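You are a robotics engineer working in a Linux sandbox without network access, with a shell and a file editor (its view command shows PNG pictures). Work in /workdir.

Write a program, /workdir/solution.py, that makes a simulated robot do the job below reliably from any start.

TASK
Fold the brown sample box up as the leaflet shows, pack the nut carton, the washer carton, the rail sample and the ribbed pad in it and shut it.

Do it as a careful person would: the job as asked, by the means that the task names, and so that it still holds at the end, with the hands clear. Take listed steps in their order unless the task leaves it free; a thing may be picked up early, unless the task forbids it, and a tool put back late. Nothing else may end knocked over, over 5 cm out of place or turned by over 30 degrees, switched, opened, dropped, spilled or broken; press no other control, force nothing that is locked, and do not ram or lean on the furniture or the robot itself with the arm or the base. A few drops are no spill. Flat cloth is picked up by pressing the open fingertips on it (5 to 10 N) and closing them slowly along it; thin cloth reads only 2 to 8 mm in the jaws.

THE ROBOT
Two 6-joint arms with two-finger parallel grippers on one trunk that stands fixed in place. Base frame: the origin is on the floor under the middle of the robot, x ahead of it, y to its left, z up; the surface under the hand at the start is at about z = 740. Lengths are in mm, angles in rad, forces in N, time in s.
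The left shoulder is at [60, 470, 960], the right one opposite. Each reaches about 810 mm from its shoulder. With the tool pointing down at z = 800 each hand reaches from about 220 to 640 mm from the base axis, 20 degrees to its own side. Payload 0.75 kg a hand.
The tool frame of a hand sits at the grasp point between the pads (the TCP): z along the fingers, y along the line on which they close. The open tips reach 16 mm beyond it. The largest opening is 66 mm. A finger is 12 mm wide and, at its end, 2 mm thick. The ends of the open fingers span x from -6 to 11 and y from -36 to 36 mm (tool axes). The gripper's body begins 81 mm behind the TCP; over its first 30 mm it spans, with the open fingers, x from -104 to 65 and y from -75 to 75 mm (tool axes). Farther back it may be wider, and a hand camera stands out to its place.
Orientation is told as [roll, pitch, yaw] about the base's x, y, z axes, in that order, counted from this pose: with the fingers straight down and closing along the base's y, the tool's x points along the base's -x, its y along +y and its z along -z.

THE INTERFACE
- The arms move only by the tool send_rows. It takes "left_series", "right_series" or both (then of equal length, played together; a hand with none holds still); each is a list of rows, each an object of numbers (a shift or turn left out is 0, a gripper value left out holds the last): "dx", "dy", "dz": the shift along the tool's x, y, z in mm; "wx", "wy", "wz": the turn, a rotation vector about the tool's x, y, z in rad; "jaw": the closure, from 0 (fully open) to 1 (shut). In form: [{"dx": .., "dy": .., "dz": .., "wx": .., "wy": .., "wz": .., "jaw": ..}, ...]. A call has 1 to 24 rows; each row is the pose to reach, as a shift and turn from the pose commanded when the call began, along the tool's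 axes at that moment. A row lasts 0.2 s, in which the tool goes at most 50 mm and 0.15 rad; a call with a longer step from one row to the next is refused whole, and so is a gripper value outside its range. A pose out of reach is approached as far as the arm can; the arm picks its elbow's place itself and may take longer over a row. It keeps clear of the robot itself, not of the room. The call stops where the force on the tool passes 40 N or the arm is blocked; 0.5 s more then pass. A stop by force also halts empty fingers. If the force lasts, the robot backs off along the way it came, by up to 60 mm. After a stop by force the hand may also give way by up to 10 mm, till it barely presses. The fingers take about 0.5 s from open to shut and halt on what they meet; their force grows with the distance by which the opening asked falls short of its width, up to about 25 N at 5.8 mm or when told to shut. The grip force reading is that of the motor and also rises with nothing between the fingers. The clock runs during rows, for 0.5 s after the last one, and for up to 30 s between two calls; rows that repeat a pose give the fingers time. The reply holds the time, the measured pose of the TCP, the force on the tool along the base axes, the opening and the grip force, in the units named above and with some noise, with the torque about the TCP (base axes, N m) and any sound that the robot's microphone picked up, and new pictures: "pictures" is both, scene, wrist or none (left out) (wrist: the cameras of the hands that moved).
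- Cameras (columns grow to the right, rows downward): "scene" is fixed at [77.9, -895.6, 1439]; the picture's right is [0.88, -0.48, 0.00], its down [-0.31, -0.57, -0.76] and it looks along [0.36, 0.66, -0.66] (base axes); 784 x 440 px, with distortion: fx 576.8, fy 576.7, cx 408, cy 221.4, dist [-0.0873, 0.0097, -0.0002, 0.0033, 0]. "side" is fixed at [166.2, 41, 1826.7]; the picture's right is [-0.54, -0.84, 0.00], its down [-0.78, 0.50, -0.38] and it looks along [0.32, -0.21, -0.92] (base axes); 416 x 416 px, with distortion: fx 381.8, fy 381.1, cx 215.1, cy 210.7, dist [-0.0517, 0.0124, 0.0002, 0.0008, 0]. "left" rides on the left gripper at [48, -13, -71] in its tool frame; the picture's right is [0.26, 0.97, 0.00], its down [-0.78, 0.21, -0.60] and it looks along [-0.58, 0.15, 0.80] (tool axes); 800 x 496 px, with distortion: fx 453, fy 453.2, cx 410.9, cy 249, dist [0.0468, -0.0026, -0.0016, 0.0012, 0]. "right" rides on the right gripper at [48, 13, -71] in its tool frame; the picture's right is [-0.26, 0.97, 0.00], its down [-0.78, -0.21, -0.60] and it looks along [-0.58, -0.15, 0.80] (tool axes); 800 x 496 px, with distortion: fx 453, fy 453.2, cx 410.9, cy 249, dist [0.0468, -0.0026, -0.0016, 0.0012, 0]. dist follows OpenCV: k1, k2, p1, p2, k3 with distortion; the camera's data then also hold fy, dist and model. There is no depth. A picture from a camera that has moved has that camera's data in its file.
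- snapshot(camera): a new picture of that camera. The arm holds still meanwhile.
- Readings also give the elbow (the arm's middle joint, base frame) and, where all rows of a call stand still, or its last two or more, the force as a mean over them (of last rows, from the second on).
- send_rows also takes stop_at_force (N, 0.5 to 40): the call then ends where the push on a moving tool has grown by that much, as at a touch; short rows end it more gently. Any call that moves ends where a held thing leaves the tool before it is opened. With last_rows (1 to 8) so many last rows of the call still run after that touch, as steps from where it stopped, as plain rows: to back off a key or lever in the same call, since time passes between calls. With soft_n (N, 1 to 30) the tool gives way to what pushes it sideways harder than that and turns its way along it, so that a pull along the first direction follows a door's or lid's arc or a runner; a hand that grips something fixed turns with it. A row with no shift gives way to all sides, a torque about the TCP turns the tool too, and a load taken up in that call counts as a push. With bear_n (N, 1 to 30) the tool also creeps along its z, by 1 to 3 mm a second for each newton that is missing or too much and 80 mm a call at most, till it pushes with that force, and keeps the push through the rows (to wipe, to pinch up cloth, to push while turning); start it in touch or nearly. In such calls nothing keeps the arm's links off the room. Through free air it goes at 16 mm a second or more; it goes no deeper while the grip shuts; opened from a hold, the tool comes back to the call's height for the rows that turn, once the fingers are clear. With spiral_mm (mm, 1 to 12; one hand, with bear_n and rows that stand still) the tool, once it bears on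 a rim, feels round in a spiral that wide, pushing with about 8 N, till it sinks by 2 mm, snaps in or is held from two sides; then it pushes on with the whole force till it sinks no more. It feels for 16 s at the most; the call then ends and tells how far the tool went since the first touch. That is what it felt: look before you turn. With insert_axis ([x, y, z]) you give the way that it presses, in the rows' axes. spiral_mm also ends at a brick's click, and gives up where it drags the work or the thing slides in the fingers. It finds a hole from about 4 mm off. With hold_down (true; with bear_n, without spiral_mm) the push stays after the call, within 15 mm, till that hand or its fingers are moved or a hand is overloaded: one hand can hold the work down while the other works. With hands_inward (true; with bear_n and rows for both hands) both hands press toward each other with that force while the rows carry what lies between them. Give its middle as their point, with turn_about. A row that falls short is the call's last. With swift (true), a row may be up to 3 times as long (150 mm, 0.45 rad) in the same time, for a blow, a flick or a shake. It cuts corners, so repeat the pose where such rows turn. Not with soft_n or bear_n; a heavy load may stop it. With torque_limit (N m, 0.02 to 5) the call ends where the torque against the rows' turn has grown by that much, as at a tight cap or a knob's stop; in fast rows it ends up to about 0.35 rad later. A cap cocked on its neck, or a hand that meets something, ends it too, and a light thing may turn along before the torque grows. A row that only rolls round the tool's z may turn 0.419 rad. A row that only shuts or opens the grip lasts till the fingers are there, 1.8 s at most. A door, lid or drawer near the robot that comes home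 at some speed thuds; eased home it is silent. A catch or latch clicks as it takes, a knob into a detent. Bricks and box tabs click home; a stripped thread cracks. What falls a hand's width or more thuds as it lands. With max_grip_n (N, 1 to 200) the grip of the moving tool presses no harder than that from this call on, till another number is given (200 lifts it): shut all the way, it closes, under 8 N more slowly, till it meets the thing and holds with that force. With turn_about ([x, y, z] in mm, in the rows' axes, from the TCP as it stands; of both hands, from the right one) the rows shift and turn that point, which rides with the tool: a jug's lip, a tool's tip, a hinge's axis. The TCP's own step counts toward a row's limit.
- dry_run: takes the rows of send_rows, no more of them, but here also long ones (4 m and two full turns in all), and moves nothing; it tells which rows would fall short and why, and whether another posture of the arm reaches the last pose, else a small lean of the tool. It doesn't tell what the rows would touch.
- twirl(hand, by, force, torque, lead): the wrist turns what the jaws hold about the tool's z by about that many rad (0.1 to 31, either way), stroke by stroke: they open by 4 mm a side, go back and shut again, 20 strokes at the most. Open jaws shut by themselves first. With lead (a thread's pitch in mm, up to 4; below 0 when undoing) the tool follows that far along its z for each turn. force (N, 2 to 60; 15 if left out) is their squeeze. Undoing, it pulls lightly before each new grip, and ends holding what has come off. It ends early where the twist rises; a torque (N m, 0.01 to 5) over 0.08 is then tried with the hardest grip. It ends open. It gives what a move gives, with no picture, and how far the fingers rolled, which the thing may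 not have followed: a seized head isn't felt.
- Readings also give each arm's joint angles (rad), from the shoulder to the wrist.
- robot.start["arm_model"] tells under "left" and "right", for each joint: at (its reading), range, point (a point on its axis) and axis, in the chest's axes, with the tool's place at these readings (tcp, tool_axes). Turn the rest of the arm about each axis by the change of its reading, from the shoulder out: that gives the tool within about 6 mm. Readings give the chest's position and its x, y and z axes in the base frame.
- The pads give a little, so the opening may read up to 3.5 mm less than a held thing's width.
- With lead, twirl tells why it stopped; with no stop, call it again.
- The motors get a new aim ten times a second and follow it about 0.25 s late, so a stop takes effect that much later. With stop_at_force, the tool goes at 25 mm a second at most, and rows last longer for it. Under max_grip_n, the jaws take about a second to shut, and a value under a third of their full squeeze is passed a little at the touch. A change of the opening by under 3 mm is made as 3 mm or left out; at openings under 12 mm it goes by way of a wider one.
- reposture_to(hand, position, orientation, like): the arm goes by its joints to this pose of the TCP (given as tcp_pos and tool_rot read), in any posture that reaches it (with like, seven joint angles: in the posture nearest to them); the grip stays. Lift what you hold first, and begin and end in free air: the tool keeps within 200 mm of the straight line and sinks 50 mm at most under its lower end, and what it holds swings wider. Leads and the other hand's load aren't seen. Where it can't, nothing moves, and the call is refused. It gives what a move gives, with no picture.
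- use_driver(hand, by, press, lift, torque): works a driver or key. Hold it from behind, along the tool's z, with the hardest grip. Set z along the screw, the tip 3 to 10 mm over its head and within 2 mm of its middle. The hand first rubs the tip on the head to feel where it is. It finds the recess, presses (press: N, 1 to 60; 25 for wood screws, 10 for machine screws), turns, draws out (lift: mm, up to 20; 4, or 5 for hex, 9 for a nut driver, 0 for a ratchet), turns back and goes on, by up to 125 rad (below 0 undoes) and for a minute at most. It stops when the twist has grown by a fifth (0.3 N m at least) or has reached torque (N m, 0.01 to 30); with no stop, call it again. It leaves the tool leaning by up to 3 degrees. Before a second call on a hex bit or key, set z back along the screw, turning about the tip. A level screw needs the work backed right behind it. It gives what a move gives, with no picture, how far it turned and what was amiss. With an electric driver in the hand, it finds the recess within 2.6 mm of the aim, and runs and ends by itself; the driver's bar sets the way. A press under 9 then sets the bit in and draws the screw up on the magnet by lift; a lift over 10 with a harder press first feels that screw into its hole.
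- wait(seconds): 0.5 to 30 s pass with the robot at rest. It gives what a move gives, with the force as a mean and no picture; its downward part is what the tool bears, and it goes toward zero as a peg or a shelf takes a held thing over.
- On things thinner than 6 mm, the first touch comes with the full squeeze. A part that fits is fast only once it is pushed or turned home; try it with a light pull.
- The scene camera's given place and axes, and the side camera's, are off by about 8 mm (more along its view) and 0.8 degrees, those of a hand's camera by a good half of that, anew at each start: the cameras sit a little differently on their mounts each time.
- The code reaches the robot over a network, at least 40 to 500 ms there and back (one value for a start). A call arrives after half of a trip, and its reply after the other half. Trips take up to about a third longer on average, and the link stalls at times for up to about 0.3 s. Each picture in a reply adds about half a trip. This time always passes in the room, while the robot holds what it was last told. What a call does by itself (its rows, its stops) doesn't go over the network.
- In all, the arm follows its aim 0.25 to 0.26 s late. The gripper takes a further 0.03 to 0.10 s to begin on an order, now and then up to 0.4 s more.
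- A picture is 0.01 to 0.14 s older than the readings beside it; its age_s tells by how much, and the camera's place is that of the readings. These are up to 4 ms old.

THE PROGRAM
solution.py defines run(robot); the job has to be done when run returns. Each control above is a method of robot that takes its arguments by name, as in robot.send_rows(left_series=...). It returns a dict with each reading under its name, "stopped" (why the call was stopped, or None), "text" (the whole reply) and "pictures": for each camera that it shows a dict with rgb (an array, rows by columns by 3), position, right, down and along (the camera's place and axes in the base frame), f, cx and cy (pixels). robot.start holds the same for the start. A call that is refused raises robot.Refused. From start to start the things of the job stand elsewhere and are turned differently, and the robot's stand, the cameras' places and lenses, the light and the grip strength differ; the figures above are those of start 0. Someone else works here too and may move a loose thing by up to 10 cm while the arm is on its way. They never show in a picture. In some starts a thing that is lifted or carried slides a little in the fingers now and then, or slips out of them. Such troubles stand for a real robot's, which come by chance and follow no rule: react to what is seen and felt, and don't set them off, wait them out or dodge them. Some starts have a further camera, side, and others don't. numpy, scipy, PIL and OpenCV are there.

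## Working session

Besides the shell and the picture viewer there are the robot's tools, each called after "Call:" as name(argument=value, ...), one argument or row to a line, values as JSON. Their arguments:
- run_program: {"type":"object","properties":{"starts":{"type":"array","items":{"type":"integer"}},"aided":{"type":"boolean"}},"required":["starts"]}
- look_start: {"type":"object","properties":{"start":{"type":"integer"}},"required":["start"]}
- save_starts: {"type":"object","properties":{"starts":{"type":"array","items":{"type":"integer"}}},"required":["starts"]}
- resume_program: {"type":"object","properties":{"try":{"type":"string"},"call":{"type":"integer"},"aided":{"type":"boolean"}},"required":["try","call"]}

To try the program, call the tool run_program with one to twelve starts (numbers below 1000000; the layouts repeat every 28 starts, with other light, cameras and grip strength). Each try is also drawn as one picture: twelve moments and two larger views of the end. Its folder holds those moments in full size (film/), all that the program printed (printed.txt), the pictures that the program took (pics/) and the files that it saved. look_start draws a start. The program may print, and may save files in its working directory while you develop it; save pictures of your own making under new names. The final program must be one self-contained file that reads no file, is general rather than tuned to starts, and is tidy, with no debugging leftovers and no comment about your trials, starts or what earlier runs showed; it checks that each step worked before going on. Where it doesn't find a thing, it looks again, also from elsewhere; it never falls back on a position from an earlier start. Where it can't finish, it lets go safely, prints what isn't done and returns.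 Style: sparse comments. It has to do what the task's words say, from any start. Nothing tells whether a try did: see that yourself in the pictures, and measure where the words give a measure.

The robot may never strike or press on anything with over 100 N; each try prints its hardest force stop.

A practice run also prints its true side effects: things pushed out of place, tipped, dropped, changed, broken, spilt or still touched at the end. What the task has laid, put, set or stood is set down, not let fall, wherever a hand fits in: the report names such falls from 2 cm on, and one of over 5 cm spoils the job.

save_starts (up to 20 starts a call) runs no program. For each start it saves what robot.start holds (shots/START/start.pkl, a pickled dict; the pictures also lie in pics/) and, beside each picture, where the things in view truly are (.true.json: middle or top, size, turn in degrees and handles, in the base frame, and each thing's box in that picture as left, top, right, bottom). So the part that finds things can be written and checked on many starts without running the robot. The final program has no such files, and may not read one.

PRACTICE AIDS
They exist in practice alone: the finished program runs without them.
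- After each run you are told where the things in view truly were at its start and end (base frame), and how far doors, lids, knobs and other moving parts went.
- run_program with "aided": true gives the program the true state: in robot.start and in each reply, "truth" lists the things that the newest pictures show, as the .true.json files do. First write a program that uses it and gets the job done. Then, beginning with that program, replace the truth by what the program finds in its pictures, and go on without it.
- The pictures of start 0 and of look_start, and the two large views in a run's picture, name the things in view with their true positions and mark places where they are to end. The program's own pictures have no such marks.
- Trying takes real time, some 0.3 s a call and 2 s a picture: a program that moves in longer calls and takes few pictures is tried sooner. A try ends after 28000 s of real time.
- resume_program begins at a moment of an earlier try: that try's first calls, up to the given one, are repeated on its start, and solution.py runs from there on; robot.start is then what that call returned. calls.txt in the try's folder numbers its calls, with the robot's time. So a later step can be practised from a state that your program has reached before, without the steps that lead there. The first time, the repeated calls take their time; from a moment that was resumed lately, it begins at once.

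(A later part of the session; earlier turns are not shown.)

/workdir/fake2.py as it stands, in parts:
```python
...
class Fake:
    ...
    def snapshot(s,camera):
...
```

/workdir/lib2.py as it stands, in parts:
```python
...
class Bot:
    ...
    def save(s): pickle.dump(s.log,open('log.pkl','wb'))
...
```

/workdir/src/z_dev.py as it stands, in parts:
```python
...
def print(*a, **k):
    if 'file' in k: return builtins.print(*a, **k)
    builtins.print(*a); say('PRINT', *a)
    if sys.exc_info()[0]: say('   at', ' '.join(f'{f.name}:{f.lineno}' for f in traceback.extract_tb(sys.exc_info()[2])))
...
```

Call:
run_program(
  starts=[266,267,268,269,270,273,274,275],
)

```text
start 266: the program ran to its end; ended at 990 s after 442 calls; force stops 0; side effects: none; picture: runs/084_start266/film.png
truly, at the start (base frame, mm): brown sample box middle [422.0, -78.0, 741.0], turned 24.0 degrees; nut carton middle [563.0, 189.0, 749.0], turned 90.0 degrees; brown sample box inside top [421.0, -77.0, 743.0], turned 24.0 degrees; washer carton middle [479.0, 245.0, 749.0], turned 167.0 degrees; rail sample middle [571.0, -382.0, 750.0], turned -166.0 degrees; ribbed pad middle [446.0, -412.0, 749.0], turned -121.0 degrees; brown sample box left front ear middle [354.0, -221.0, 741.0], turned to -0.0 degrees (shut 90.0, open 0.0); brown sample box lid middle [342.0, 101.0, 741.0], turned to 0.0 degrees (shut 90.0, open 0.0); brown sample box back wall middle [381.0, 14.0, 741.0], turned to -0.0 degrees (shut 90.0, open 0.0); brown sample box left side middle [312.0, -127.0, 741.0], turned to 0.0 degrees (shut 90.0, open 0.0); brown sample box front wall middle [463.0, -170.0, 741.0], turned to -0.0 degrees (shut 90.0, open 0.0); brown sample box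 wall top middle [474.0, -195.0, 741.0], turned to -0.0 degrees (shut 90.0, open 0.0); brown sample box left lid wing middle [240.0, 59.0, 741.0], turned to 0.0 degrees (shut 90.0, open 0.0); brown sample box inner wall middle [485.0, -220.0, 741.0], turned to 0.0 degrees (shut 90.0, open 0.0); brown sample box lid flap middle [305.0, 184.0, 741.0], turned to 0.0 degrees (shut 90.0, open 0.0); brown sample box right lid wing middle [441.0, 149.0, 741.0], turned to 0.0 degrees (shut 90.0, open 0.0)
truly, at the end (base frame, mm): brown sample box middle [425.0, -50.0, 741.0], turned -7.0 degrees; nut carton middle [474.0, -38.0, 752.0], turned 86.0 degrees; brown sample box inside top [425.0, -48.0, 743.0], turned -7.0 degrees; washer carton middle [384.0, -18.0, 752.0], turned 83.0 degrees; rail sample middle [428.0, -30.0, 753.0], turned -97.0 degrees; ribbed pad middle [377.0, -82.0, 752.0], turned -7.0 degrees; brown sample box wall top middle [416.0, -123.0, 790.0], turned to 80.8 degrees (shut 90.0, open 0.0); brown sample box front wall middle [416.0, -126.0, 766.0], turned to 89.5 degrees (shut 90.0, open 0.0); brown sample box inner wall middle [417.0, -119.0, 767.0], turned to 98.3 degrees (shut 90.0, open 0.0); brown sample box lid flap middle [417.0, -115.0, 765.0], turned to 85.6 degrees (shut 90.0, open 0.0); brown sample box left front ear middle [349.0, -115.0, 766.0], turned to 89.6 degrees (shut 90.0, open 0.0); brown sample box right front ear middle [483.0, -131.0, 766.0], turned to 89.6 degrees (shut 90.0, open 0.0); brown sample box back wall middle [434.0, 27.0, 766.0], turned to 87.8 degrees (shut 90.0, open 0.0); brown sample box lid middle [426.0, -43.0, 787.0], turned to 94.2 degrees (shut 90.0, open 0.0); brown sample box left back ear middle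 [364.0, 31.0, 766.0], turned to 89.4 degrees (shut 90.0, open 0.0); brown sample box right back ear middle [503.0, 15.0, 766.0], turned to 90.0 degrees (shut 90.0, open 0.0)
truly, parts that move: brown sample box left front ear turns from 90 (shut) to 0 (open) degrees: -0 at the start, -27.2 to 151.9 on the way, 89.6 at the end; brown sample box lid turns from 90 (shut) to 0 (open) degrees: 0 at the start, -0.2 to 94.2 on the way, 94.2 at the end; brown sample box back wall turns from 90 (shut) to 0 (open) degrees: -0 at the start, -0.2 to 90.5 on the way, 87.8 at the end; brown sample box left side turns from 90 (shut) to 0 (open) degrees: 0 at the start, 0 to 145.9 on the way, 89.2 at the end; brown sample box front wall turns from 90 (shut) to 0 (open) degrees: -0 at the start, -0.1 to 91.1 on the way, 89.5 at the end; brown sample box wall top turns from 90 (shut) to 0 (open) degrees: -0 at the start, -0.1 to 99.1 on the way, 80.8 at the end; brown sample box left lid wing turns from 90 (shut) to 0 (open) degrees: 0 at the start, 0 to 159.2 on the way, 94.1 at the end; brown sample box inner wall turns from 90 (shut) to 0 (open) degrees: 0 at the start, -0.1 to 109.5 on the way, 98.3 at the end
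The box is folded, packed and shut.

start 267: the program ran to its end; ended at 938 s after 435 calls; force stops 0; side effects: none; picture: runs/084_start267/film.png
truly, at the start (base frame, mm): brown sample box middle [409.0, -120.0, 741.0], turned 3.0 degrees; nut carton middle [449.0, 278.0, 749.0], turned -140.0 degrees; brown sample box inside top [409.0, -118.0, 743.0], turned 3.0 degrees; washer carton middle [594.0, 213.0, 749.0], turned 0.0 degrees; rail sample middle [354.0, -354.0, 750.0], turned 156.0 degrees; ribbed pad middle [558.0, -402.0, 749.0], turned -141.0 degrees; brown sample box inner wall middle [417.0, -275.0, 741.0], turned to 0.0 degrees (shut 90.0, open 0.0); brown sample box wall top middle [416.0, -248.0, 741.0], turned to -0.0 degrees (shut 90.0, open 0.0); brown sample box front wall middle [414.0, -220.0, 741.0], turned to -0.0 degrees (shut 90.0, open 0.0); brown sample box left front ear middle [294.0, -228.0, 741.0], turned to -0.0 degrees (shut 90.0, open 0.0); brown sample box left lid wing middle [289.0, 74.0, 741.0], turned to 0.0 degrees (shut 90.0, open 0.0); brown sample box right front ear middle [535.0, -216.0, 741.0], turned to -0.0 degrees (shut 90.0, open 0.0); brown sample box left back ear middle [284.0, -26.0, 741.0], turned to 0.0 degrees (shut 90.0, open 0.0); brown sample box lid middle [399.0, 76.0, 741.0], turned to 0.0 degrees (shut 90.0, open 0.0); brown sample box back wall middle [404.0, -19.0, 741.0], turned to -0.0 degrees (shut 90.0, open 0.0); brown sample box lid flap middle [395.0, 167.0, 741.0], turned to 0.0 degrees (shut 90.0, open 0.0)
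truly, at the end (base frame, mm): brown sample box middle [410.0, -50.0, 741.0], turned -10.0 degrees; nut carton middle [462.0, -42.0, 752.0], turned 83.0 degrees; brown sample box inside top [410.0, -48.0, 743.0], turned -10.0 degrees; washer carton middle [372.0, -14.0, 752.0], turned -99.0 degrees; rail sample middle [416.0, -29.0, 753.0], turned -99.0 degrees; ribbed pad middle [358.0, -78.0, 752.0], turned -99.0 degrees; brown sample box wall top middle [398.0, -123.0, 790.0], turned to 79.9 degrees (shut 90.0, open 0.0); brown sample box front wall middle [397.0, -126.0, 766.0], turned to 89.5 degrees (shut 90.0, open 0.0); brown sample box inner wall middle [398.0, -119.0, 767.0], turned to 99.3 degrees (shut 90.0, open 0.0); brown sample box lid flap middle [399.0, -114.0, 765.0], turned to 85.1 degrees (shut 90.0, open 0.0); brown sample box left front ear middle [331.0, -111.0, 766.0], turned to 89.6 degrees (shut 90.0, open 0.0); brown sample box right front ear middle [464.0, -134.0, 766.0], turned to 89.6 degrees (shut 90.0, open 0.0); brown sample box lid middle [411.0, -43.0, 787.0], turned to 94.4 degrees (shut 90.0, open 0.0); brown sample box back wall middle [423.0, 26.0, 766.0], turned to 87.5 degrees (shut 90.0, open 0.0); brown sample box left back ear middle [353.0, 34.0, 766.0], turned to 89.6 degrees (shut 90.0, open 0.0); brown sample box right back ear middle [491.0, 11.0, 766.0], turned to 89.8 degrees (shut 90.0, open 0.0)
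truly, parts that move: brown sample box inner wall turns from 90 (shut) to 0 (open) degrees: 0 at the start, 0 to 109.8 on the way, 99.3 at the end; brown sample box wall top turns from 90 (shut) to 0 (open) degrees: -0 at the start, -0.1 to 98.2 on the way, 79.9 at the end; brown sample box front wall turns from 90 (shut) to 0 (open) degrees: -0 at the start, -0.1 to 90.9 on the way, 89.5 at the end; brown sample box left front ear turns from 90 (shut) to 0 (open) degrees: -0 at the start, -24.8 to 151.7 on the way, 89.6 at the end; brown sample box left lid wing turns from 90 (shut) to 0 (open) degrees: 0 at the start, 0 to 159.3 on the way, 94.1 at the end; brown sample box right front ear turns from 90 (shut) to 0 (open) degrees: -0 at the start, -19.1 to 143.3 on the way, 89.6 at the end; brown sample box left back ear turns from 90 (shut) to 0 (open) degrees: 0 at the start, -24.8 to 149.2 on the way, 89.6 at the end; brown sample box lid turns from 90 (shut) to 0 (open) degrees: 0 at the start, -0.2 to 94.4 on the way, 94.4 at the end
The box is folded, packed and shut.

start 268: the program ran to its end; ended at 1101 s after 432 calls; force stops 0; side effects: none; picture: runs/084_start268/film.png
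truly, at the start (base frame, mm): brown sample box middle [376.0, -80.0, 741.0], turned 31.0 degrees; nut carton middle [307.0, 253.0, 749.0], turned -50.0 degrees; brown sample box inside top [375.0, -79.0, 743.0], turned 31.0 degrees; washer carton middle [522.0, 269.0, 749.0], turned 98.0 degrees; rail sample middle [305.0, -340.0, 750.0], turned -142.0 degrees; ribbed pad middle [540.0, -374.0, 749.0], turned -171.0 degrees; brown sample box left front ear middle [327.0, -230.0, 741.0], turned to -0.0 degrees (shut 90.0, open 0.0); brown sample box front wall middle [429.0, -166.0, 741.0], turned to -0.0 degrees (shut 90.0, open 0.0); brown sample box wall top middle [443.0, -190.0, 741.0], turned to -0.0 degrees (shut 90.0, open 0.0); brown sample box inner wall middle [457.0, -213.0, 741.0], turned to -0.0 degrees (shut 90.0, open 0.0); brown sample box left side middle [273.0, -143.0, 741.0], turned to 0.0 degrees (shut 90.0, open 0.0); brown sample box right front ear middle [532.0, -105.0, 741.0], turned to -0.0 degrees (shut 90.0, open 0.0); brown sample box left back ear middle [221.0, -57.0, 741.0], turned to 0.0 degrees (shut 90.0, open 0.0); brown sample box back wall middle [324.0, 6.0, 741.0], turned to -0.0 degrees (shut 90.0, open 0.0); brown sample box lid middle [274.0, 87.0, 741.0], turned to -0.0 degrees (shut 90.0, open 0.0); brown sample box right side middle [479.0, -18.0, 741.0], turned to 0.0 degrees (shut 90.0, open 0.0)
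truly, at the end (base frame, mm): brown sample box middle [409.0, -40.0, 741.0], turned -8.0 degrees; nut carton middle [463.0, -31.0, 752.0], turned -95.0 degrees; brown sample box inside top [409.0, -39.0, 743.0], turned -8.0 degrees; washer carton middle [373.0, -7.0, 752.0], turned 82.0 degrees; rail sample middle [420.0, -20.0, 753.0], turned -97.0 degrees; ribbed pad middle [363.0, -67.0, 752.0], turned -98.0 degrees; brown sample box wall top middle [399.0, -113.0, 790.0], turned to 81.4 degrees (shut 90.0, open 0.0); brown sample box front wall middle [398.0, -116.0, 766.0], turned to 89.5 degrees (shut 90.0, open 0.0); brown sample box inner wall middle [399.0, -109.0, 767.0], turned to 98.1 degrees (shut 90.0, open 0.0); brown sample box lid flap middle [400.0, -105.0, 765.0], turned to 84.7 degrees (shut 90.0, open 0.0); brown sample box left front ear middle [332.0, -104.0, 766.0], turned to 89.6 degrees (shut 90.0, open 0.0); brown sample box right front ear middle [466.0, -122.0, 766.0], turned to 89.6 degrees (shut 90.0, open 0.0); brown sample box back wall middle [419.0, 37.0, 766.0], turned to 87.5 degrees (shut 90.0, open 0.0); brown sample box lid middle [410.0, -33.0, 787.0], turned to 94.5 degrees (shut 90.0, open 0.0); brown sample box left back ear middle [350.0, 42.0, 766.0], turned to 89.4 degrees (shut 90.0, open 0.0); brown sample box right back ear middle [488.0, 23.0, 766.0], turned to 89.7 degrees (shut 90.0, open 0.0)
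truly, parts that move: brown sample box left front ear turns from 90 (shut) to 0 (open) degrees: -0 at the start, -28.6 to 152.9 on the way, 89.6 at the end; brown sample box front wall turns from 90 (shut) to 0 (open) degrees: -0 at the start, -0 to 91 on the way, 89.5 at the end; brown sample box wall top turns from 90 (shut) to 0 (open) degrees: -0 at the start, -0.1 to 99 on the way, 81.4 at the end; brown sample box inner wall turns from 90 (shut) to 0 (open) degrees: -0 at the start, -0 to 109.7 on the way, 98.1 at the end; brown sample box left side turns from 90 (shut) to 0 (open) degrees: 0 at the start, 0 to 146.9 on the way, 89.8 at the end; brown sample box right front ear turns from 90 (shut) to 0 (open) degrees: -0 at the start, -18.4 to 144.9 on the way, 89.6 at the end; brown sample box left back ear turns from 90 (shut) to 0 (open) degrees: 0 at the start, -28.5 to 147.6 on the way, 89.4 at the end; brown sample box back wall turns from 90 (shut) to 0 (open) degrees: -0 at the start, -0.1 to 90.5 on the way, 87.5 at the end
The box is folded, packed and shut.

start 269: the program ran to its end; ended at 1005 s after 458 calls; force stops 0; side effects: none; picture: runs/084_start269/film.png
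truly, at the start (base frame, mm): brown sample box middle [433.0, -69.0, 741.0], turned 13.0 degrees; nut carton middle [297.0, 290.0, 749.0], turned -47.0 degrees; brown sample box inside top [433.0, -67.0, 743.0], turned 13.0 degrees; washer carton middle [631.0, 256.0, 749.0], turned 20.0 degrees; rail sample middle [353.0, -321.0, 750.0], turned 35.0 degrees; ribbed pad middle [526.0, -329.0, 749.0], turned -85.0 degrees; brown sample box inner wall middle [469.0, -220.0, 741.0], turned to 0.0 degrees (shut 90.0, open 0.0); brown sample box wall top middle [463.0, -193.0, 741.0], turned to -0.0 degrees (shut 90.0, open 0.0); brown sample box front wall middle [456.0, -167.0, 741.0], turned to -0.0 degrees (shut 90.0, open 0.0); brown sample box left front ear middle [340.0, -196.0, 741.0], turned to -0.0 degrees (shut 90.0, open 0.0); brown sample box left lid wing middle [280.0, 100.0, 741.0], turned to 0.0 degrees (shut 90.0, open 0.0); brown sample box left back ear middle [293.0, 1.0, 741.0], turned to 0.0 degrees (shut 90.0, open 0.0); brown sample box right front ear middle [574.0, -140.0, 741.0], turned to -0.0 degrees (shut 90.0, open 0.0); brown sample box left side middle [316.0, -97.0, 741.0], turned to 0.0 degrees (shut 90.0, open 0.0); brown sample box lid middle [388.0, 122.0, 741.0], turned to 0.0 degrees (shut 90.0, open 0.0); brown sample box back wall middle [410.0, 29.0, 741.0], turned to -0.0 degrees (shut 90.0, open 0.0)
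truly, at the end (base frame, mm): brown sample box middle [406.0, -41.0, 741.0], turned -7.0 degrees; nut carton middle [457.0, -32.0, 752.0], turned -94.0 degrees; brown sample box inside top [406.0, -39.0, 743.0], turned -7.0 degrees; washer carton middle [365.0, -8.0, 752.0], turned -98.0 degrees; rail sample middle [411.0, -22.0, 753.0], turned 82.0 degrees; ribbed pad middle [358.0, -72.0, 752.0], turned -8.0 degrees; brown sample box wall top middle [397.0, -114.0, 790.0], turned to 81.1 degrees (shut 90.0, open 0.0); brown sample box front wall middle [396.0, -117.0, 766.0], turned to 89.5 degrees (shut 90.0, open 0.0); brown sample box inner wall middle [397.0, -110.0, 767.0], turned to 98.2 degrees (shut 90.0, open 0.0); brown sample box lid flap middle [398.0, -106.0, 765.0], turned to 84.9 degrees (shut 90.0, open 0.0); brown sample box left front ear middle [330.0, -105.0, 766.0], turned to 89.6 degrees (shut 90.0, open 0.0); brown sample box right front ear middle [463.0, -122.0, 766.0], turned to 89.6 degrees (shut 90.0, open 0.0); brown sample box back wall middle [416.0, 36.0, 766.0], turned to 87.5 degrees (shut 90.0, open 0.0); brown sample box lid middle [407.0, -34.0, 787.0], turned to 94.5 degrees (shut 90.0, open 0.0); brown sample box left back ear middle [346.0, 41.0, 766.0], turned to 89.4 degrees (shut 90.0, open 0.0); brown sample box right back ear middle [484.0, 23.0, 766.0], turned to 89.7 degrees (shut 90.0, open 0.0)
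truly, parts that move: brown sample box inner wall turns from 90 (shut) to 0 (open) degrees: 0 at the start, -0.2 to 107 on the way, 98.2 at the end; brown sample box wall top turns from 90 (shut) to 0 (open) degrees: -0 at the start, -0.1 to 99.2 on the way, 81.1 at the end; brown sample box front wall turns from 90 (shut) to 0 (open) degrees: -0 at the start, -0 to 91 on the way, 89.5 at the end; brown sample box left front ear turns from 90 (shut) to 0 (open) degrees: -0 at the start, -28.1 to 149.9 on the way, 89.6 at the end; brown sample box left lid wing turns from 90 (shut) to 0 (open) degrees: 0 at the start, 0 to 158.6 on the way, 93.7 at the end; brown sample box left back ear turns from 90 (shut) to 0 (open) degrees: 0 at the start, -28 to 147.8 on the way, 89.4 at the end; brown sample box right front ear turns from 90 (shut) to 0 (open) degrees: -0 at the start, -16 to 142.7 on the way, 89.6 at the end; brown sample box left side turns from 90 (shut) to 0 (open) degrees: 0 at the start, 0 to 146.8 on the way, 89.7 at the end
The box is folded, packed and shut.

start 270: the program ran to its end; ended at 971 s after 393 calls; force stops 0; side effects: none; picture: runs/084_start270/film.png
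truly, at the start (base frame, mm): brown sample box middle [445.0, 13.0, 741.0], turned -13.0 degrees; nut carton middle [370.0, 394.0, 749.0], turned -102.0 degrees; brown sample box inside top [445.0, 14.0, 743.0], turned -13.0 degrees; washer carton middle [457.0, 367.0, 749.0], turned -59.0 degrees; rail sample middle [542.0, -270.0, 750.0], turned 152.0 degrees; ribbed pad middle [573.0, -351.0, 749.0], turned -93.0 degrees; brown sample box left back ear middle [350.0, 137.0, 741.0], turned to 0.0 degrees (shut 90.0, open 0.0); brown sample box inner wall middle [410.0, -138.0, 741.0], turned to 0.0 degrees (shut 90.0, open 0.0); brown sample box left lid wing middle [382.0, 232.0, 741.0], turned to 0.0 degrees (shut 90.0, open 0.0); brown sample box wall top middle [416.0, -112.0, 741.0], turned to -0.0 degrees (shut 90.0, open 0.0); brown sample box back wall middle [468.0, 111.0, 741.0], turned to -0.0 degrees (shut 90.0, open 0.0); brown sample box front wall middle [422.0, -85.0, 741.0], turned to -0.0 degrees (shut 90.0, open 0.0); brown sample box lid middle [489.0, 204.0, 741.0], turned to 0.0 degrees (shut 90.0, open 0.0); brown sample box left side middle [327.0, 40.0, 741.0], turned to 0.0 degrees (shut 90.0, open 0.0); brown sample box left front ear middle [305.0, -60.0, 741.0], turned to -0.0 degrees (shut 90.0, open 0.0); brown sample box right front ear middle [539.0, -114.0, 741.0], turned to -0.0 degrees (shut 90.0, open 0.0)
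truly, at the end (base frame, mm): brown sample box middle [413.0, -41.0, 741.0], turned -10.0 degrees; nut carton middle [462.0, -33.0, 752.0], turned -97.0 degrees; brown sample box inside top [413.0, -39.0, 743.0], turned -10.0 degrees; washer carton middle [374.0, -1.0, 752.0], turned -101.0 degrees; rail sample middle [419.0, -18.0, 753.0], turned -99.0 degrees; ribbed pad middle [363.0, -68.0, 752.0], turned -11.0 degrees; brown sample box wall top middle [399.0, -113.0, 790.0], turned to 80.2 degrees (shut 90.0, open 0.0); brown sample box front wall middle [399.0, -117.0, 766.0], turned to 89.5 degrees (shut 90.0, open 0.0); brown sample box inner wall middle [400.0, -110.0, 767.0], turned to 98.9 degrees (shut 90.0, open 0.0); brown sample box lid flap middle [401.0, -105.0, 765.0], turned to 86.1 degrees (shut 90.0, open 0.0); brown sample box left front ear middle [333.0, -101.0, 766.0], turned to 89.6 degrees (shut 90.0, open 0.0); brown sample box right front ear middle [466.0, -125.0, 766.0], turned to 89.6 degrees (shut 90.0, open 0.0); brown sample box back wall middle [427.0, 35.0, 766.0], turned to 88.2 degrees (shut 90.0, open 0.0); brown sample box lid middle [414.0, -35.0, 787.0], turned to 93.7 degrees (shut 90.0, open 0.0); brown sample box left back ear middle [357.0, 44.0, 766.0], turned to 89.5 degrees (shut 90.0, open 0.0); brown sample box right back ear middle [494.0, 18.0, 766.0], turned to 90.6 degrees (shut 90.0, open 0.0)
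truly, parts that move: brown sample box left back ear turns from 90 (shut) to 0 (open) degrees: 0 at the start, -29.1 to 148 on the way, 89.5 at the end; brown sample box inner wall turns from 90 (shut) to 0 (open) degrees: 0 at the start, 0 to 109.5 on the way, 98.9 at the end; brown sample box left lid wing turns from 90 (shut) to 0 (open) degrees: 0 at the start, 0 to 160.9 on the way, 95.4 at the end; brown sample box wall top turns from 90 (shut) to 0 (open) degrees: -0 at the start, -0.1 to 98.3 on the way, 80.2 at the end; brown sample box back wall turns from 90 (shut) to 0 (open) degrees: -0 at the start, -0.1 to 90.5 on the way, 88.2 at the end; brown sample box front wall turns from 90 (shut) to 0 (open) degrees: -0 at the start, -0 to 90.6 on the way, 89.5 at the end; brown sample box lid turns from 90 (shut) to 0 (open) degrees: 0 at the start, -0.2 to 93.7 on the way, 93.7 at the end; brown sample box left side turns from 90 (shut) to 0 (open) degrees: 0 at the start, 0 to 147 on the way, 89.5 at the end
The box is folded, packed and shut.

start 273: the program ran to its end; ended at 969 s after 435 calls; force stops 0; side effects: none; picture: runs/084_start273/film.png
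truly, at the start (base frame, mm): brown sample box middle [354.0, -187.0, 741.0], turned 38.0 degrees; nut carton middle [587.0, 223.0, 749.0], turned -123.0 degrees; brown sample box inside top [353.0, -186.0, 743.0], turned 38.0 degrees; washer carton middle [471.0, 313.0, 749.0], turned -172.0 degrees; rail sample middle [333.0, -471.0, 750.0], turned -50.0 degrees; ribbed pad middle [516.0, -478.0, 749.0], turned 118.0 degrees; brown sample box left front ear middle [321.0, -342.0, 741.0], turned to -0.0 degrees (shut 90.0, open 0.0); brown sample box front wall middle [415.0, -267.0, 741.0], turned to -0.0 degrees (shut 90.0, open 0.0); brown sample box wall top middle [432.0, -289.0, 741.0], turned to -0.0 degrees (shut 90.0, open 0.0); brown sample box inner wall middle [448.0, -310.0, 741.0], turned to -0.0 degrees (shut 90.0, open 0.0); brown sample box left side middle [258.0, -261.0, 741.0], turned to 0.0 degrees (shut 90.0, open 0.0); brown sample box right lid wing middle [320.0, 38.0, 741.0], turned to 0.0 degrees (shut 90.0, open 0.0); brown sample box lid middle [234.0, -32.0, 741.0], turned to -0.0 degrees (shut 90.0, open 0.0); brown sample box lid flap middle [179.0, 40.0, 741.0], turned to 0.0 degrees (shut 90.0, open 0.0); brown sample box right back ear middle [388.0, -35.0, 741.0], turned to 0.0 degrees (shut 90.0, open 0.0); brown sample box right front ear middle [512.0, -195.0, 741.0], turned to -0.0 degrees (shut 90.0, open 0.0)
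truly, at the end (base frame, mm): brown sample box middle [413.0, -46.0, 741.0], turned -7.0 degrees; nut carton middle [463.0, -36.0, 752.0], turned -94.0 degrees; washer carton middle [374.0, -11.0, 752.0], turned 83.0 degrees; rail sample middle [419.0, -32.0, 753.0], turned 84.0 degrees; ribbed pad middle [366.0, -76.0, 752.0], turned 173.0 degrees; brown sample box wall top middle [404.0, -119.0, 790.0], turned to 81.7 degrees (shut 90.0, open 0.0); brown sample box front wall middle [403.0, -123.0, 766.0], turned to 89.5 degrees (shut 90.0, open 0.0); brown sample box inner wall middle [404.0, -116.0, 767.0], turned to 98.5 degrees (shut 90.0, open 0.0); brown sample box lid flap middle [405.0, -112.0, 765.0], turned to 83.9 degrees (shut 90.0, open 0.0); brown sample box left front ear middle [337.0, -111.0, 766.0], turned to 89.6 degrees (shut 90.0, open 0.0); brown sample box right front ear middle [471.0, -128.0, 766.0], turned to 89.6 degrees (shut 90.0, open 0.0); pipe saddle middle [495.0, 395.0, 755.0], turned -90.0 degrees; post cap middle [420.0, 395.0, 750.0], turned -90.0 degrees; brown sample box back wall middle [422.0, 31.0, 766.0], turned to 87.5 degrees (shut 90.0, open 0.0); brown sample box lid middle [414.0, -39.0, 787.0], turned to 94.6 degrees (shut 90.0, open 0.0); brown sample box left back ear middle [353.0, 35.0, 766.0], turned to 89.4 degrees (shut 90.0, open 0.0)
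truly, parts that move: brown sample box left front ear turns from 90 (shut) to 0 (open) degrees: -0 at the start, -27.3 to 151.3 on the way, 89.6 at the end; brown sample box front wall turns from 90 (shut) to 0 (open) degrees: -0 at the start, -0 to 91 on the way, 89.5 at the end; brown sample box wall top turns from 90 (shut) to 0 (open) degrees: -0 at the start, -0.1 to 99.1 on the way, 81.7 at the end; brown sample box inner wall turns from 90 (shut) to 0 (open) degrees: -0 at the start, -0 to 109.5 on the way, 98.5 at the end; brown sample box left side turns from 90 (shut) to 0 (open) degrees: 0 at the start, 0 to 145.9 on the way, 89.8 at the end; brown sample box right lid wing turns from 90 (shut) to 0 (open) degrees: 0 at the start, -0.1 to 159.2 on the way, 93.8 at the end; brown sample box lid turns from 90 (shut) to 0 (open) degrees: -0 at the start, -0.3 to 94.6 on the way, 94.6 at the end; brown sample box lid flap turns from 90 (shut) to 0 (open) degrees: 0 at the start, 0 to 114.5 on the way, 83.9 at the end
The box is folded, packed and shut.

start 274: the program ran to its end; ended at 939 s after 362 calls; force stops 0; side effects: none; picture: runs/084_start274/film.png
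truly, at the start (base frame, mm): brown sample box middle [391.0, -27.0, 741.0], turned -1.0 degrees; nut carton middle [401.0, 390.0, 749.0], turned -74.0 degrees; brown sample box inside top [391.0, -25.0, 743.0], turned -1.0 degrees; washer carton middle [616.0, 335.0, 749.0], turned 121.0 degrees; rail sample middle [299.0, -327.0, 750.0], turned -104.0 degrees; ribbed pad middle [593.0, -235.0, 749.0], turned -45.0 degrees; brown sample box wall top middle [389.0, -155.0, 741.0], turned to -0.0 degrees (shut 90.0, open 0.0); brown sample box inner wall middle [389.0, -182.0, 741.0], turned to 0.0 degrees (shut 90.0, open 0.0); brown sample box front wall middle [389.0, -128.0, 741.0], turned to -0.0 degrees (shut 90.0, open 0.0); brown sample box left front ear middle [269.0, -128.0, 741.0], turned to -0.0 degrees (shut 90.0, open 0.0); brown sample box right front ear middle [510.0, -131.0, 741.0], turned to -0.0 degrees (shut 90.0, open 0.0); brown sample box left side middle [270.0, -26.0, 741.0], turned to 0.0 degrees (shut 90.0, open 0.0); brown sample box right side middle [511.0, -29.0, 741.0], turned to 0.0 degrees (shut 90.0, open 0.0); brown sample box left lid wing middle [283.0, 174.0, 741.0], turned to 0.0 degrees (shut 90.0, open 0.0); brown sample box left back ear middle [272.0, 75.0, 741.0], turned to 0.0 degrees (shut 90.0, open 0.0); brown sample box lid middle [393.0, 169.0, 741.0], turned to 0.0 degrees (shut 90.0, open 0.0)
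truly, at the end (base frame, mm): brown sample box middle [416.0, -49.0, 741.0], turned -8.0 degrees; nut carton middle [464.0, -39.0, 752.0], turned -95.0 degrees; brown sample box inside top [416.0, -48.0, 743.0], turned -8.0 degrees; washer carton middle [375.0, -12.0, 752.0], turned 83.0 degrees; rail sample middle [421.0, -31.0, 753.0], turned -98.0 degrees; ribbed pad middle [366.0, -80.0, 752.0], turned -7.0 degrees; brown sample box wall top middle [406.0, -122.0, 790.0], turned to 80.6 degrees (shut 90.0, open 0.0); brown sample box front wall middle [405.0, -125.0, 766.0], turned to 89.5 degrees (shut 90.0, open 0.0); brown sample box inner wall middle [406.0, -118.0, 767.0], turned to 98.4 degrees (shut 90.0, open 0.0); brown sample box lid flap middle [407.0, -114.0, 765.0], turned to 85.2 degrees (shut 90.0, open 0.0); brown sample box left front ear middle [339.0, -113.0, 766.0], turned to 89.6 degrees (shut 90.0, open 0.0); brown sample box right front ear middle [473.0, -131.0, 766.0], turned to 89.6 degrees (shut 90.0, open 0.0); brown sample box back wall middle [426.0, 28.0, 766.0], turned to 87.5 degrees (shut 90.0, open 0.0); brown sample box lid middle [416.0, -42.0, 787.0], turned to 94.5 degrees (shut 90.0, open 0.0); brown sample box left back ear middle [356.0, 33.0, 766.0], turned to 89.4 degrees (shut 90.0, open 0.0); brown sample box left lid wing middle [326.0, -33.0, 769.0], turned to 94.1 degrees (shut 90.0, open 0.0)
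truly, parts that move: brown sample box wall top turns from 90 (shut) to 0 (open) degrees: -0 at the start, -0 to 98.5 on the way, 80.6 at the end; brown sample box inner wall turns from 90 (shut) to 0 (open) degrees: 0 at the start, 0 to 107.9 on the way, 98.4 at the end; brown sample box front wall turns from 90 (shut) to 0 (open) degrees: -0 at the start, -0 to 90.8 on the way, 89.5 at the end; brown sample box left front ear turns from 90 (shut) to 0 (open) degrees: -0 at the start, -28 to 150.1 on the way, 89.6 at the end; brown sample box right front ear turns from 90 (shut) to 0 (open) degrees: -0 at the start, -15.9 to 141.7 on the way, 89.6 at the end; brown sample box left side turns from 90 (shut) to 0 (open) degrees: 0 at the start, 0 to 146.8 on the way, 89.6 at the end; brown sample box right side turns from 90 (shut) to 0 (open) degrees: 0 at the start, 0 to 141.9 on the way, 89.6 at the end; brown sample box left lid wing turns from 90 (shut) to 0 (open) degrees: 0 at the start, 0 to 158.9 on the way, 94.1 at the end
The box is folded, packed and shut.

start 275: the program ran to its end; ended at 1078 s after 435 calls; force stops 0; side effects: none; picture: runs/084_start275/film.png
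truly, at the start (base frame, mm): brown sample box middle [427.0, 13.0, 741.0], turned 36.0 degrees; nut carton middle [413.0, 371.0, 749.0], turned 47.0 degrees; brown sample box inside top [426.0, 15.0, 743.0], turned 36.0 degrees; washer carton middle [578.0, 340.0, 749.0], turned -107.0 degrees; rail sample middle [678.0, -265.0, 750.0], turned -133.0 degrees; ribbed pad middle [521.0, -248.0, 749.0], turned 2.0 degrees; folded orange t-shirt middle [474.0, -647.0, 769.0], turned -89.0 degrees; folded orange t-shirt middle [481.0, -644.0, 749.0], turned -91.0 degrees; brown sample box lid middle [312.0, 172.0, 741.0], turned to 0.0 degrees (shut 90.0, open 0.0); brown sample box back wall middle [368.0, 95.0, 741.0], turned to -0.0 degrees (shut 90.0, open 0.0); brown sample box left lid wing middle [221.0, 110.0, 741.0], turned to 0.0 degrees (shut 90.0, open 0.0); brown sample box right lid wing middle [399.0, 239.0, 741.0], turned to 0.0 degrees (shut 90.0, open 0.0); brown sample box left back ear middle [271.0, 24.0, 741.0], turned to 0.0 degrees (shut 90.0, open 0.0); brown sample box lid flap middle [258.0, 246.0, 741.0], turned to 0.0 degrees (shut 90.0, open 0.0); brown sample box right back ear middle [466.0, 165.0, 741.0], turned to 0.0 degrees (shut 90.0, open 0.0); brown sample box left side middle [329.0, -58.0, 741.0], turned to 0.0 degrees (shut 90.0, open 0.0)
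truly, at the end (base frame, mm): brown sample box middle [407.0, -44.0, 741.0], turned -9.0 degrees; nut carton middle [456.0, -37.0, 752.0], turned -97.0 degrees; brown sample box inside top [407.0, -42.0, 743.0], turned -9.0 degrees; washer carton middle [367.0, -3.0, 752.0], turned -100.0 degrees; rail sample middle [410.0, -21.0, 753.0], turned -99.0 degrees; ribbed pad middle [358.0, -69.0, 752.0], turned 80.0 degrees; brown sample box wall top middle [395.0, -116.0, 790.0], turned to 82.2 degrees (shut 90.0, open 0.0); brown sample box front wall middle [394.0, -119.0, 766.0], turned to 89.5 degrees (shut 90.0, open 0.0); brown sample box inner wall middle [395.0, -113.0, 767.0], turned to 97.5 degrees (shut 90.0, open 0.0); brown sample box lid flap middle [396.0, -108.0, 765.0], turned to 84.5 degrees (shut 90.0, open 0.0); brown sample box left front ear middle [328.0, -105.0, 766.0], turned to 89.6 degrees (shut 90.0, open 0.0); brown sample box right front ear middle [461.0, -127.0, 766.0], turned to 89.6 degrees (shut 90.0, open 0.0); brown sample box back wall middle [419.0, 33.0, 766.0], turned to 87.5 degrees (shut 90.0, open 0.0); brown sample box lid middle [408.0, -37.0, 787.0], turned to 94.6 degrees (shut 90.0, open 0.0); brown sample box left back ear middle [350.0, 40.0, 766.0], turned to 89.4 degrees (shut 90.0, open 0.0); brown sample box right back ear middle [487.0, 18.0, 766.0], turned to 89.4 degrees (shut 90.0, open 0.0)
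truly, parts that move: brown sample box lid turns from 90 (shut) to 0 (open) degrees: 0 at the start, -0.2 to 94.6 on the way, 94.6 at the end; brown sample box back wall turns from 90 (shut) to 0 (open) degrees: -0 at the start, -0.1 to 90.5 on the way, 87.5 at the end; brown sample box left lid wing turns from 90 (shut) to 0 (open) degrees: 0 at the start, 0 to 158.1 on the way, 93.8 at the end; brown sample box right lid wing turns from 90 (shut) to 0 (open) degrees: 0 at the start, 0 to 158.1 on the way, 93.5 at the end; brown sample box left back ear turns from 90 (shut) to 0 (open) degrees: 0 at the start, -23.9 to 147.6 on the way, 89.4 at the end; brown sample box lid flap turns from 90 (shut) to 0 (open) degrees: 0 at the start, 0 to 114.8 on the way, 84.5 at the end; brown sample box right back ear turns from 90 (shut) to 0 (open) degrees: 0 at the start, -21.1 to 153 on the way, 89.4 at the end; brown sample box left side turns from 90 (shut) to 0 (open) degrees: 0 at the start, 0 to 144.7 on the way, 89.5 at the end
The box is folded, packed and shut.
```

```bash
cd /workdir; python3 - <<'E'
import glob, os
from PIL import Image, ImageDraw
runs = sorted(glob.glob('runs/083_start*') + glob.glob('runs/084_start*'))
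sheet = Image.new('RGB', (1600, 8*200), 'black')
sheet = Image.new('RGB', (1920, 6*200), 'black')
for k, d in enumerate(runs):
    pics = sorted(p for p in glob.glob(d + '/pics/*') if not p.endswith('.json'))
    for j, p in enumerate((pics[-3], pics[-1])):
        im = Image.open(p).convert('RGB').resize((320, 198))
        ImageDraw.Draw(im).text((4, 4), d[-3:], fill='yellow')
        sheet.paste(im, ((k % 3) * 640 + j * 320, (k // 3) * 200))
sheet.save('v/check083.png')
pics = sorted(p for p in glob.glob('runs/083_start259/pics/*') if not p.endswith('.json'))[12:24]
sheet = Image.new('RGB', (1600, 750), 'black')
for k, p in enumerate(pics):
    im = Image.open(p).convert('RGB').resize((400, 248))
    ImageDraw.Draw(im).text((4, 4), os.path.basename(p), fill='yellow')
    sheet.paste(im, ((k % 4) * 400, (k // 4) * 250))
sheet.save('v/check259.png')
E
cmp solution.py runs/084_start275/solution.py && cmp solution.py runs/082_start248/solution.py && echo same; grep -n "#" solution.py | wc -l; grep -nE "truth|pickle|open\(|imwrite|imread" solution.py; sed -n 18,60p runs/083_start259/calls.txt | tr '\n' ';'
```

```text
same
27
18 28.2 s send_rows;19 28.6 s snapshot;20 29.1 s snapshot;21 36.2 s send_rows;22 41.9 s send_rows;23 45.0 s send_rows;24 45.4 s snapshot;25 47.6 s send_rows;26 48.0 s snapshot;27 51.8 s send_rows;28 54.5 s send_rows;29 56.1 s send_rows;30 58.0 s send_rows;31 59.5 s send_rows;32 61.0 s send_rows;33 62.9 s send_rows;34 65.0 s send_rows;35 67.5 s send_rows;36 68.7 s send_rows;37 70.8 s send_rows;38 71.2 s snapshot;39 73.3 s send_rows;40 73.7 s snapshot;41 76.3 s send_rows;42 77.5 s send_rows;43 81.6 s send_rows;44 82.0 s snapshot;45 84.2 s send_rows;46 84.6 s snapshot;47 88.2 s send_rows;48 90.7 s send_rows;49 92.1 s wait;50 93.2 s send_rows;51 94.5 s send_rows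;52 95.6 s send_rows;53 97.6 s send_rows;54 99.5 s send_rows;55 100.9 s send_rows;56 102.2 s send_rows;57 105.9 s send_rows;58 108.0 s send_rows;59 109.2 s send_rows;60 110.4 s send_rows;
```

View /workdir/v/check083.png

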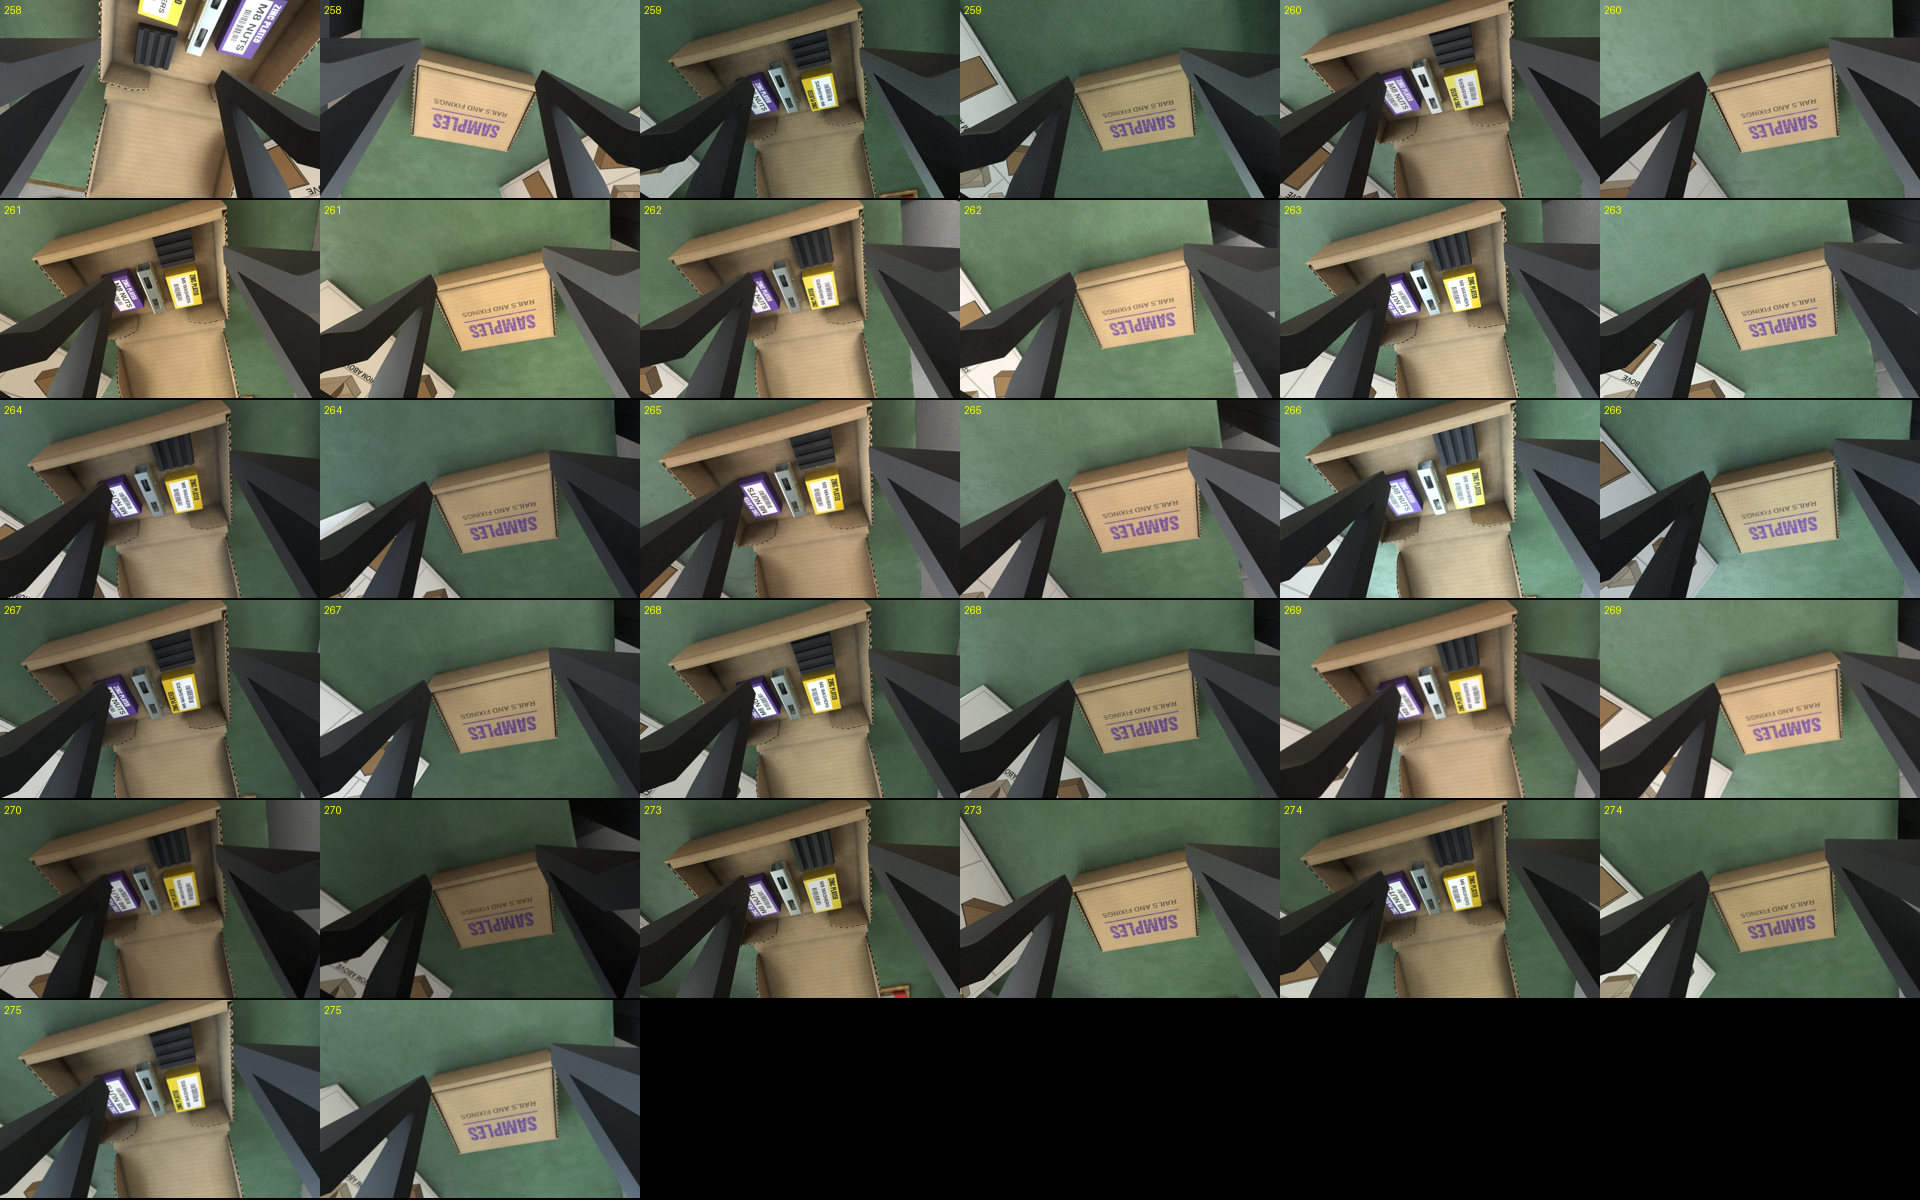

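View /workdir/v/check259.png

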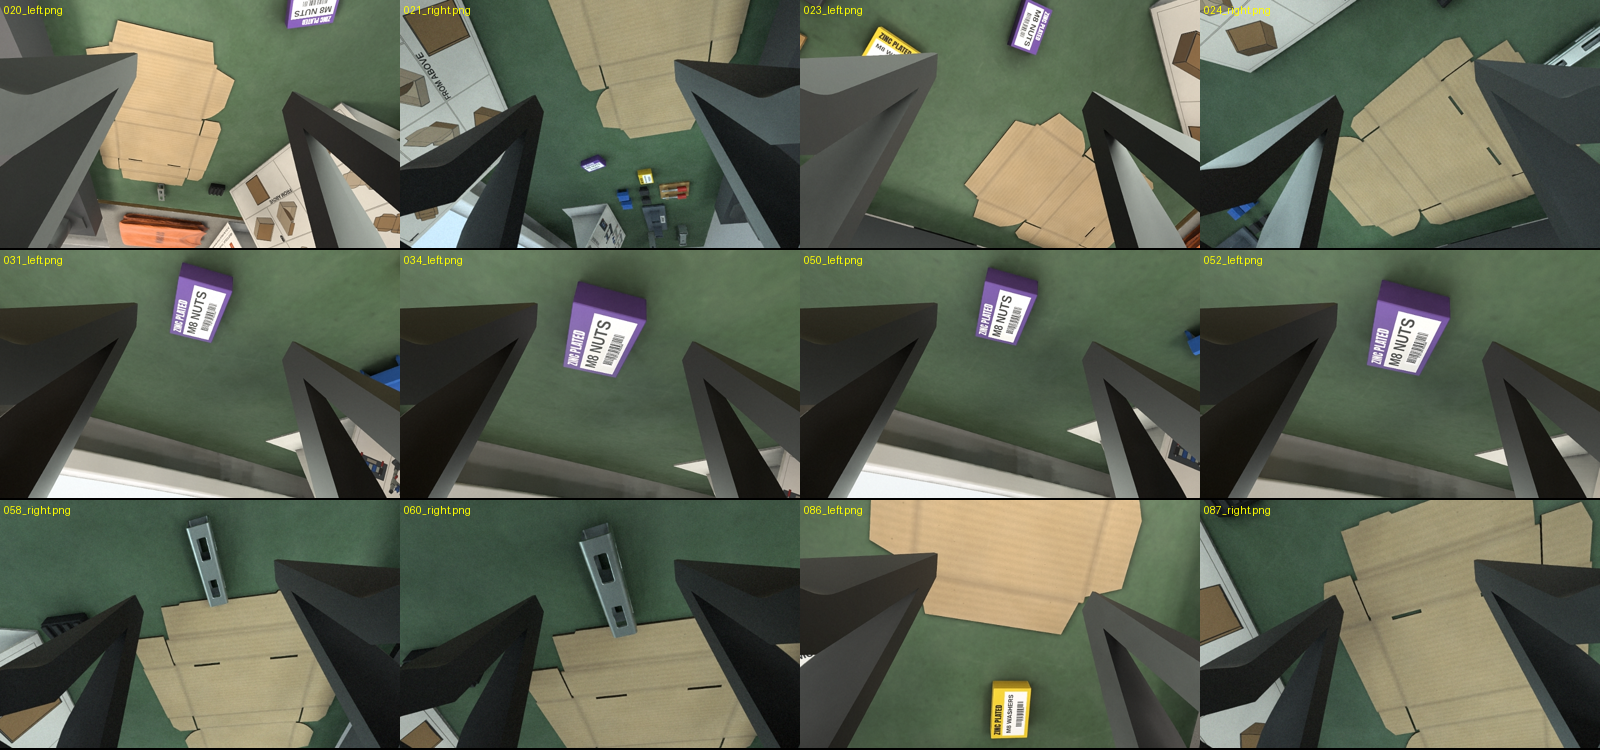

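```bash
cd /workdir; ls runs/083_start259/film; sed -n 60,76p runs/083_start259/calls.txt | tr '\n' ';'; python3 - <<'E'
import glob, os
from PIL import Image, ImageDraw
pics = sorted(glob.glob('runs/083_start259/film/*'))[:8]
sheet = Image.new('RGB', (4*380, 2*300), 'black')
for k, p in enumerate(pics):
    im = Image.open(p).convert('RGB')
    w, h = im.size
    im = im.crop((int(.28*w), int(.3*h), int(.78*w), h)).resize((380, 300))
    ImageDraw.Draw(im).text((4, 4), os.path.basename(p), fill='yellow')
    sheet.paste(im, ((k % 4) * 380, (k // 4) * 300))
sheet.save('v/check259b.png')
E
```

```text
00_0s.png
01_36s.png
02_71s.png
03_106s.png
04_149s.png
05_218s.png
06_365s.png
07_513s.png
08_677s.png
09_798s.png
10_936s.png
11_1080s.png
60 110.4 s send_rows;61 113.7 s send_rows;62 116.2 s send_rows;63 118.1 s send_rows;64 120.1 s send_rows;65 122.0 s send_rows;66 122.4 s snapshot;67 123.0 s snapshot;68 125.9 s send_rows;69 127.2 s send_rows;70 129.6 s send_rows;71 131.7 s send_rows;72 132.7 s send_rows;73 134.1 s send_rows;74 137.4 s send_rows;75 139.7 s send_rows;76 141.6 s send_rows;
```

View /workdir/v/check259b.png

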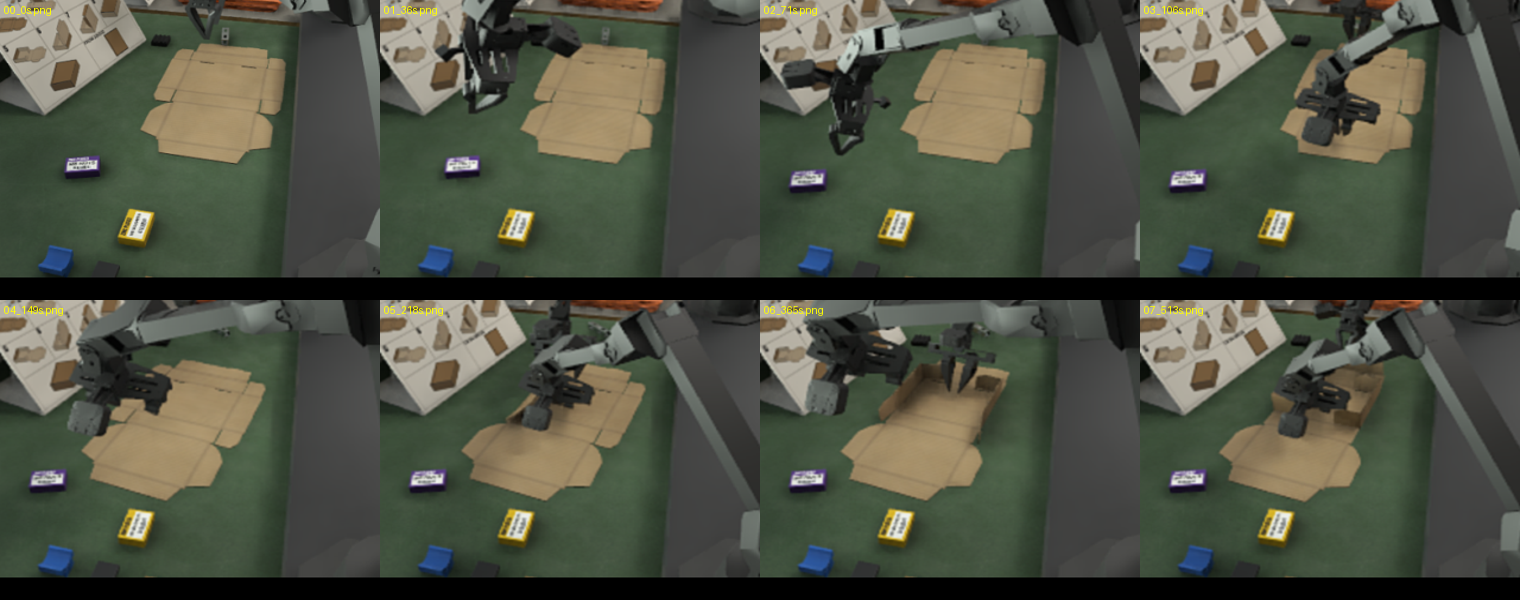

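```bash
cd /workdir; cp solution.py solution_28of28.py.bak; cat > solution.py <<'E'
def run(robot):
    s = robot.start
    print({k: s[k] for k in s if k.startswith('right_') and 'joint' not in k})
    r = robot.snapshot(camera='right')
    print([t for t in r.get('truth', []) if 'rail' in str(t)])
E
```

```text
(no output)
```

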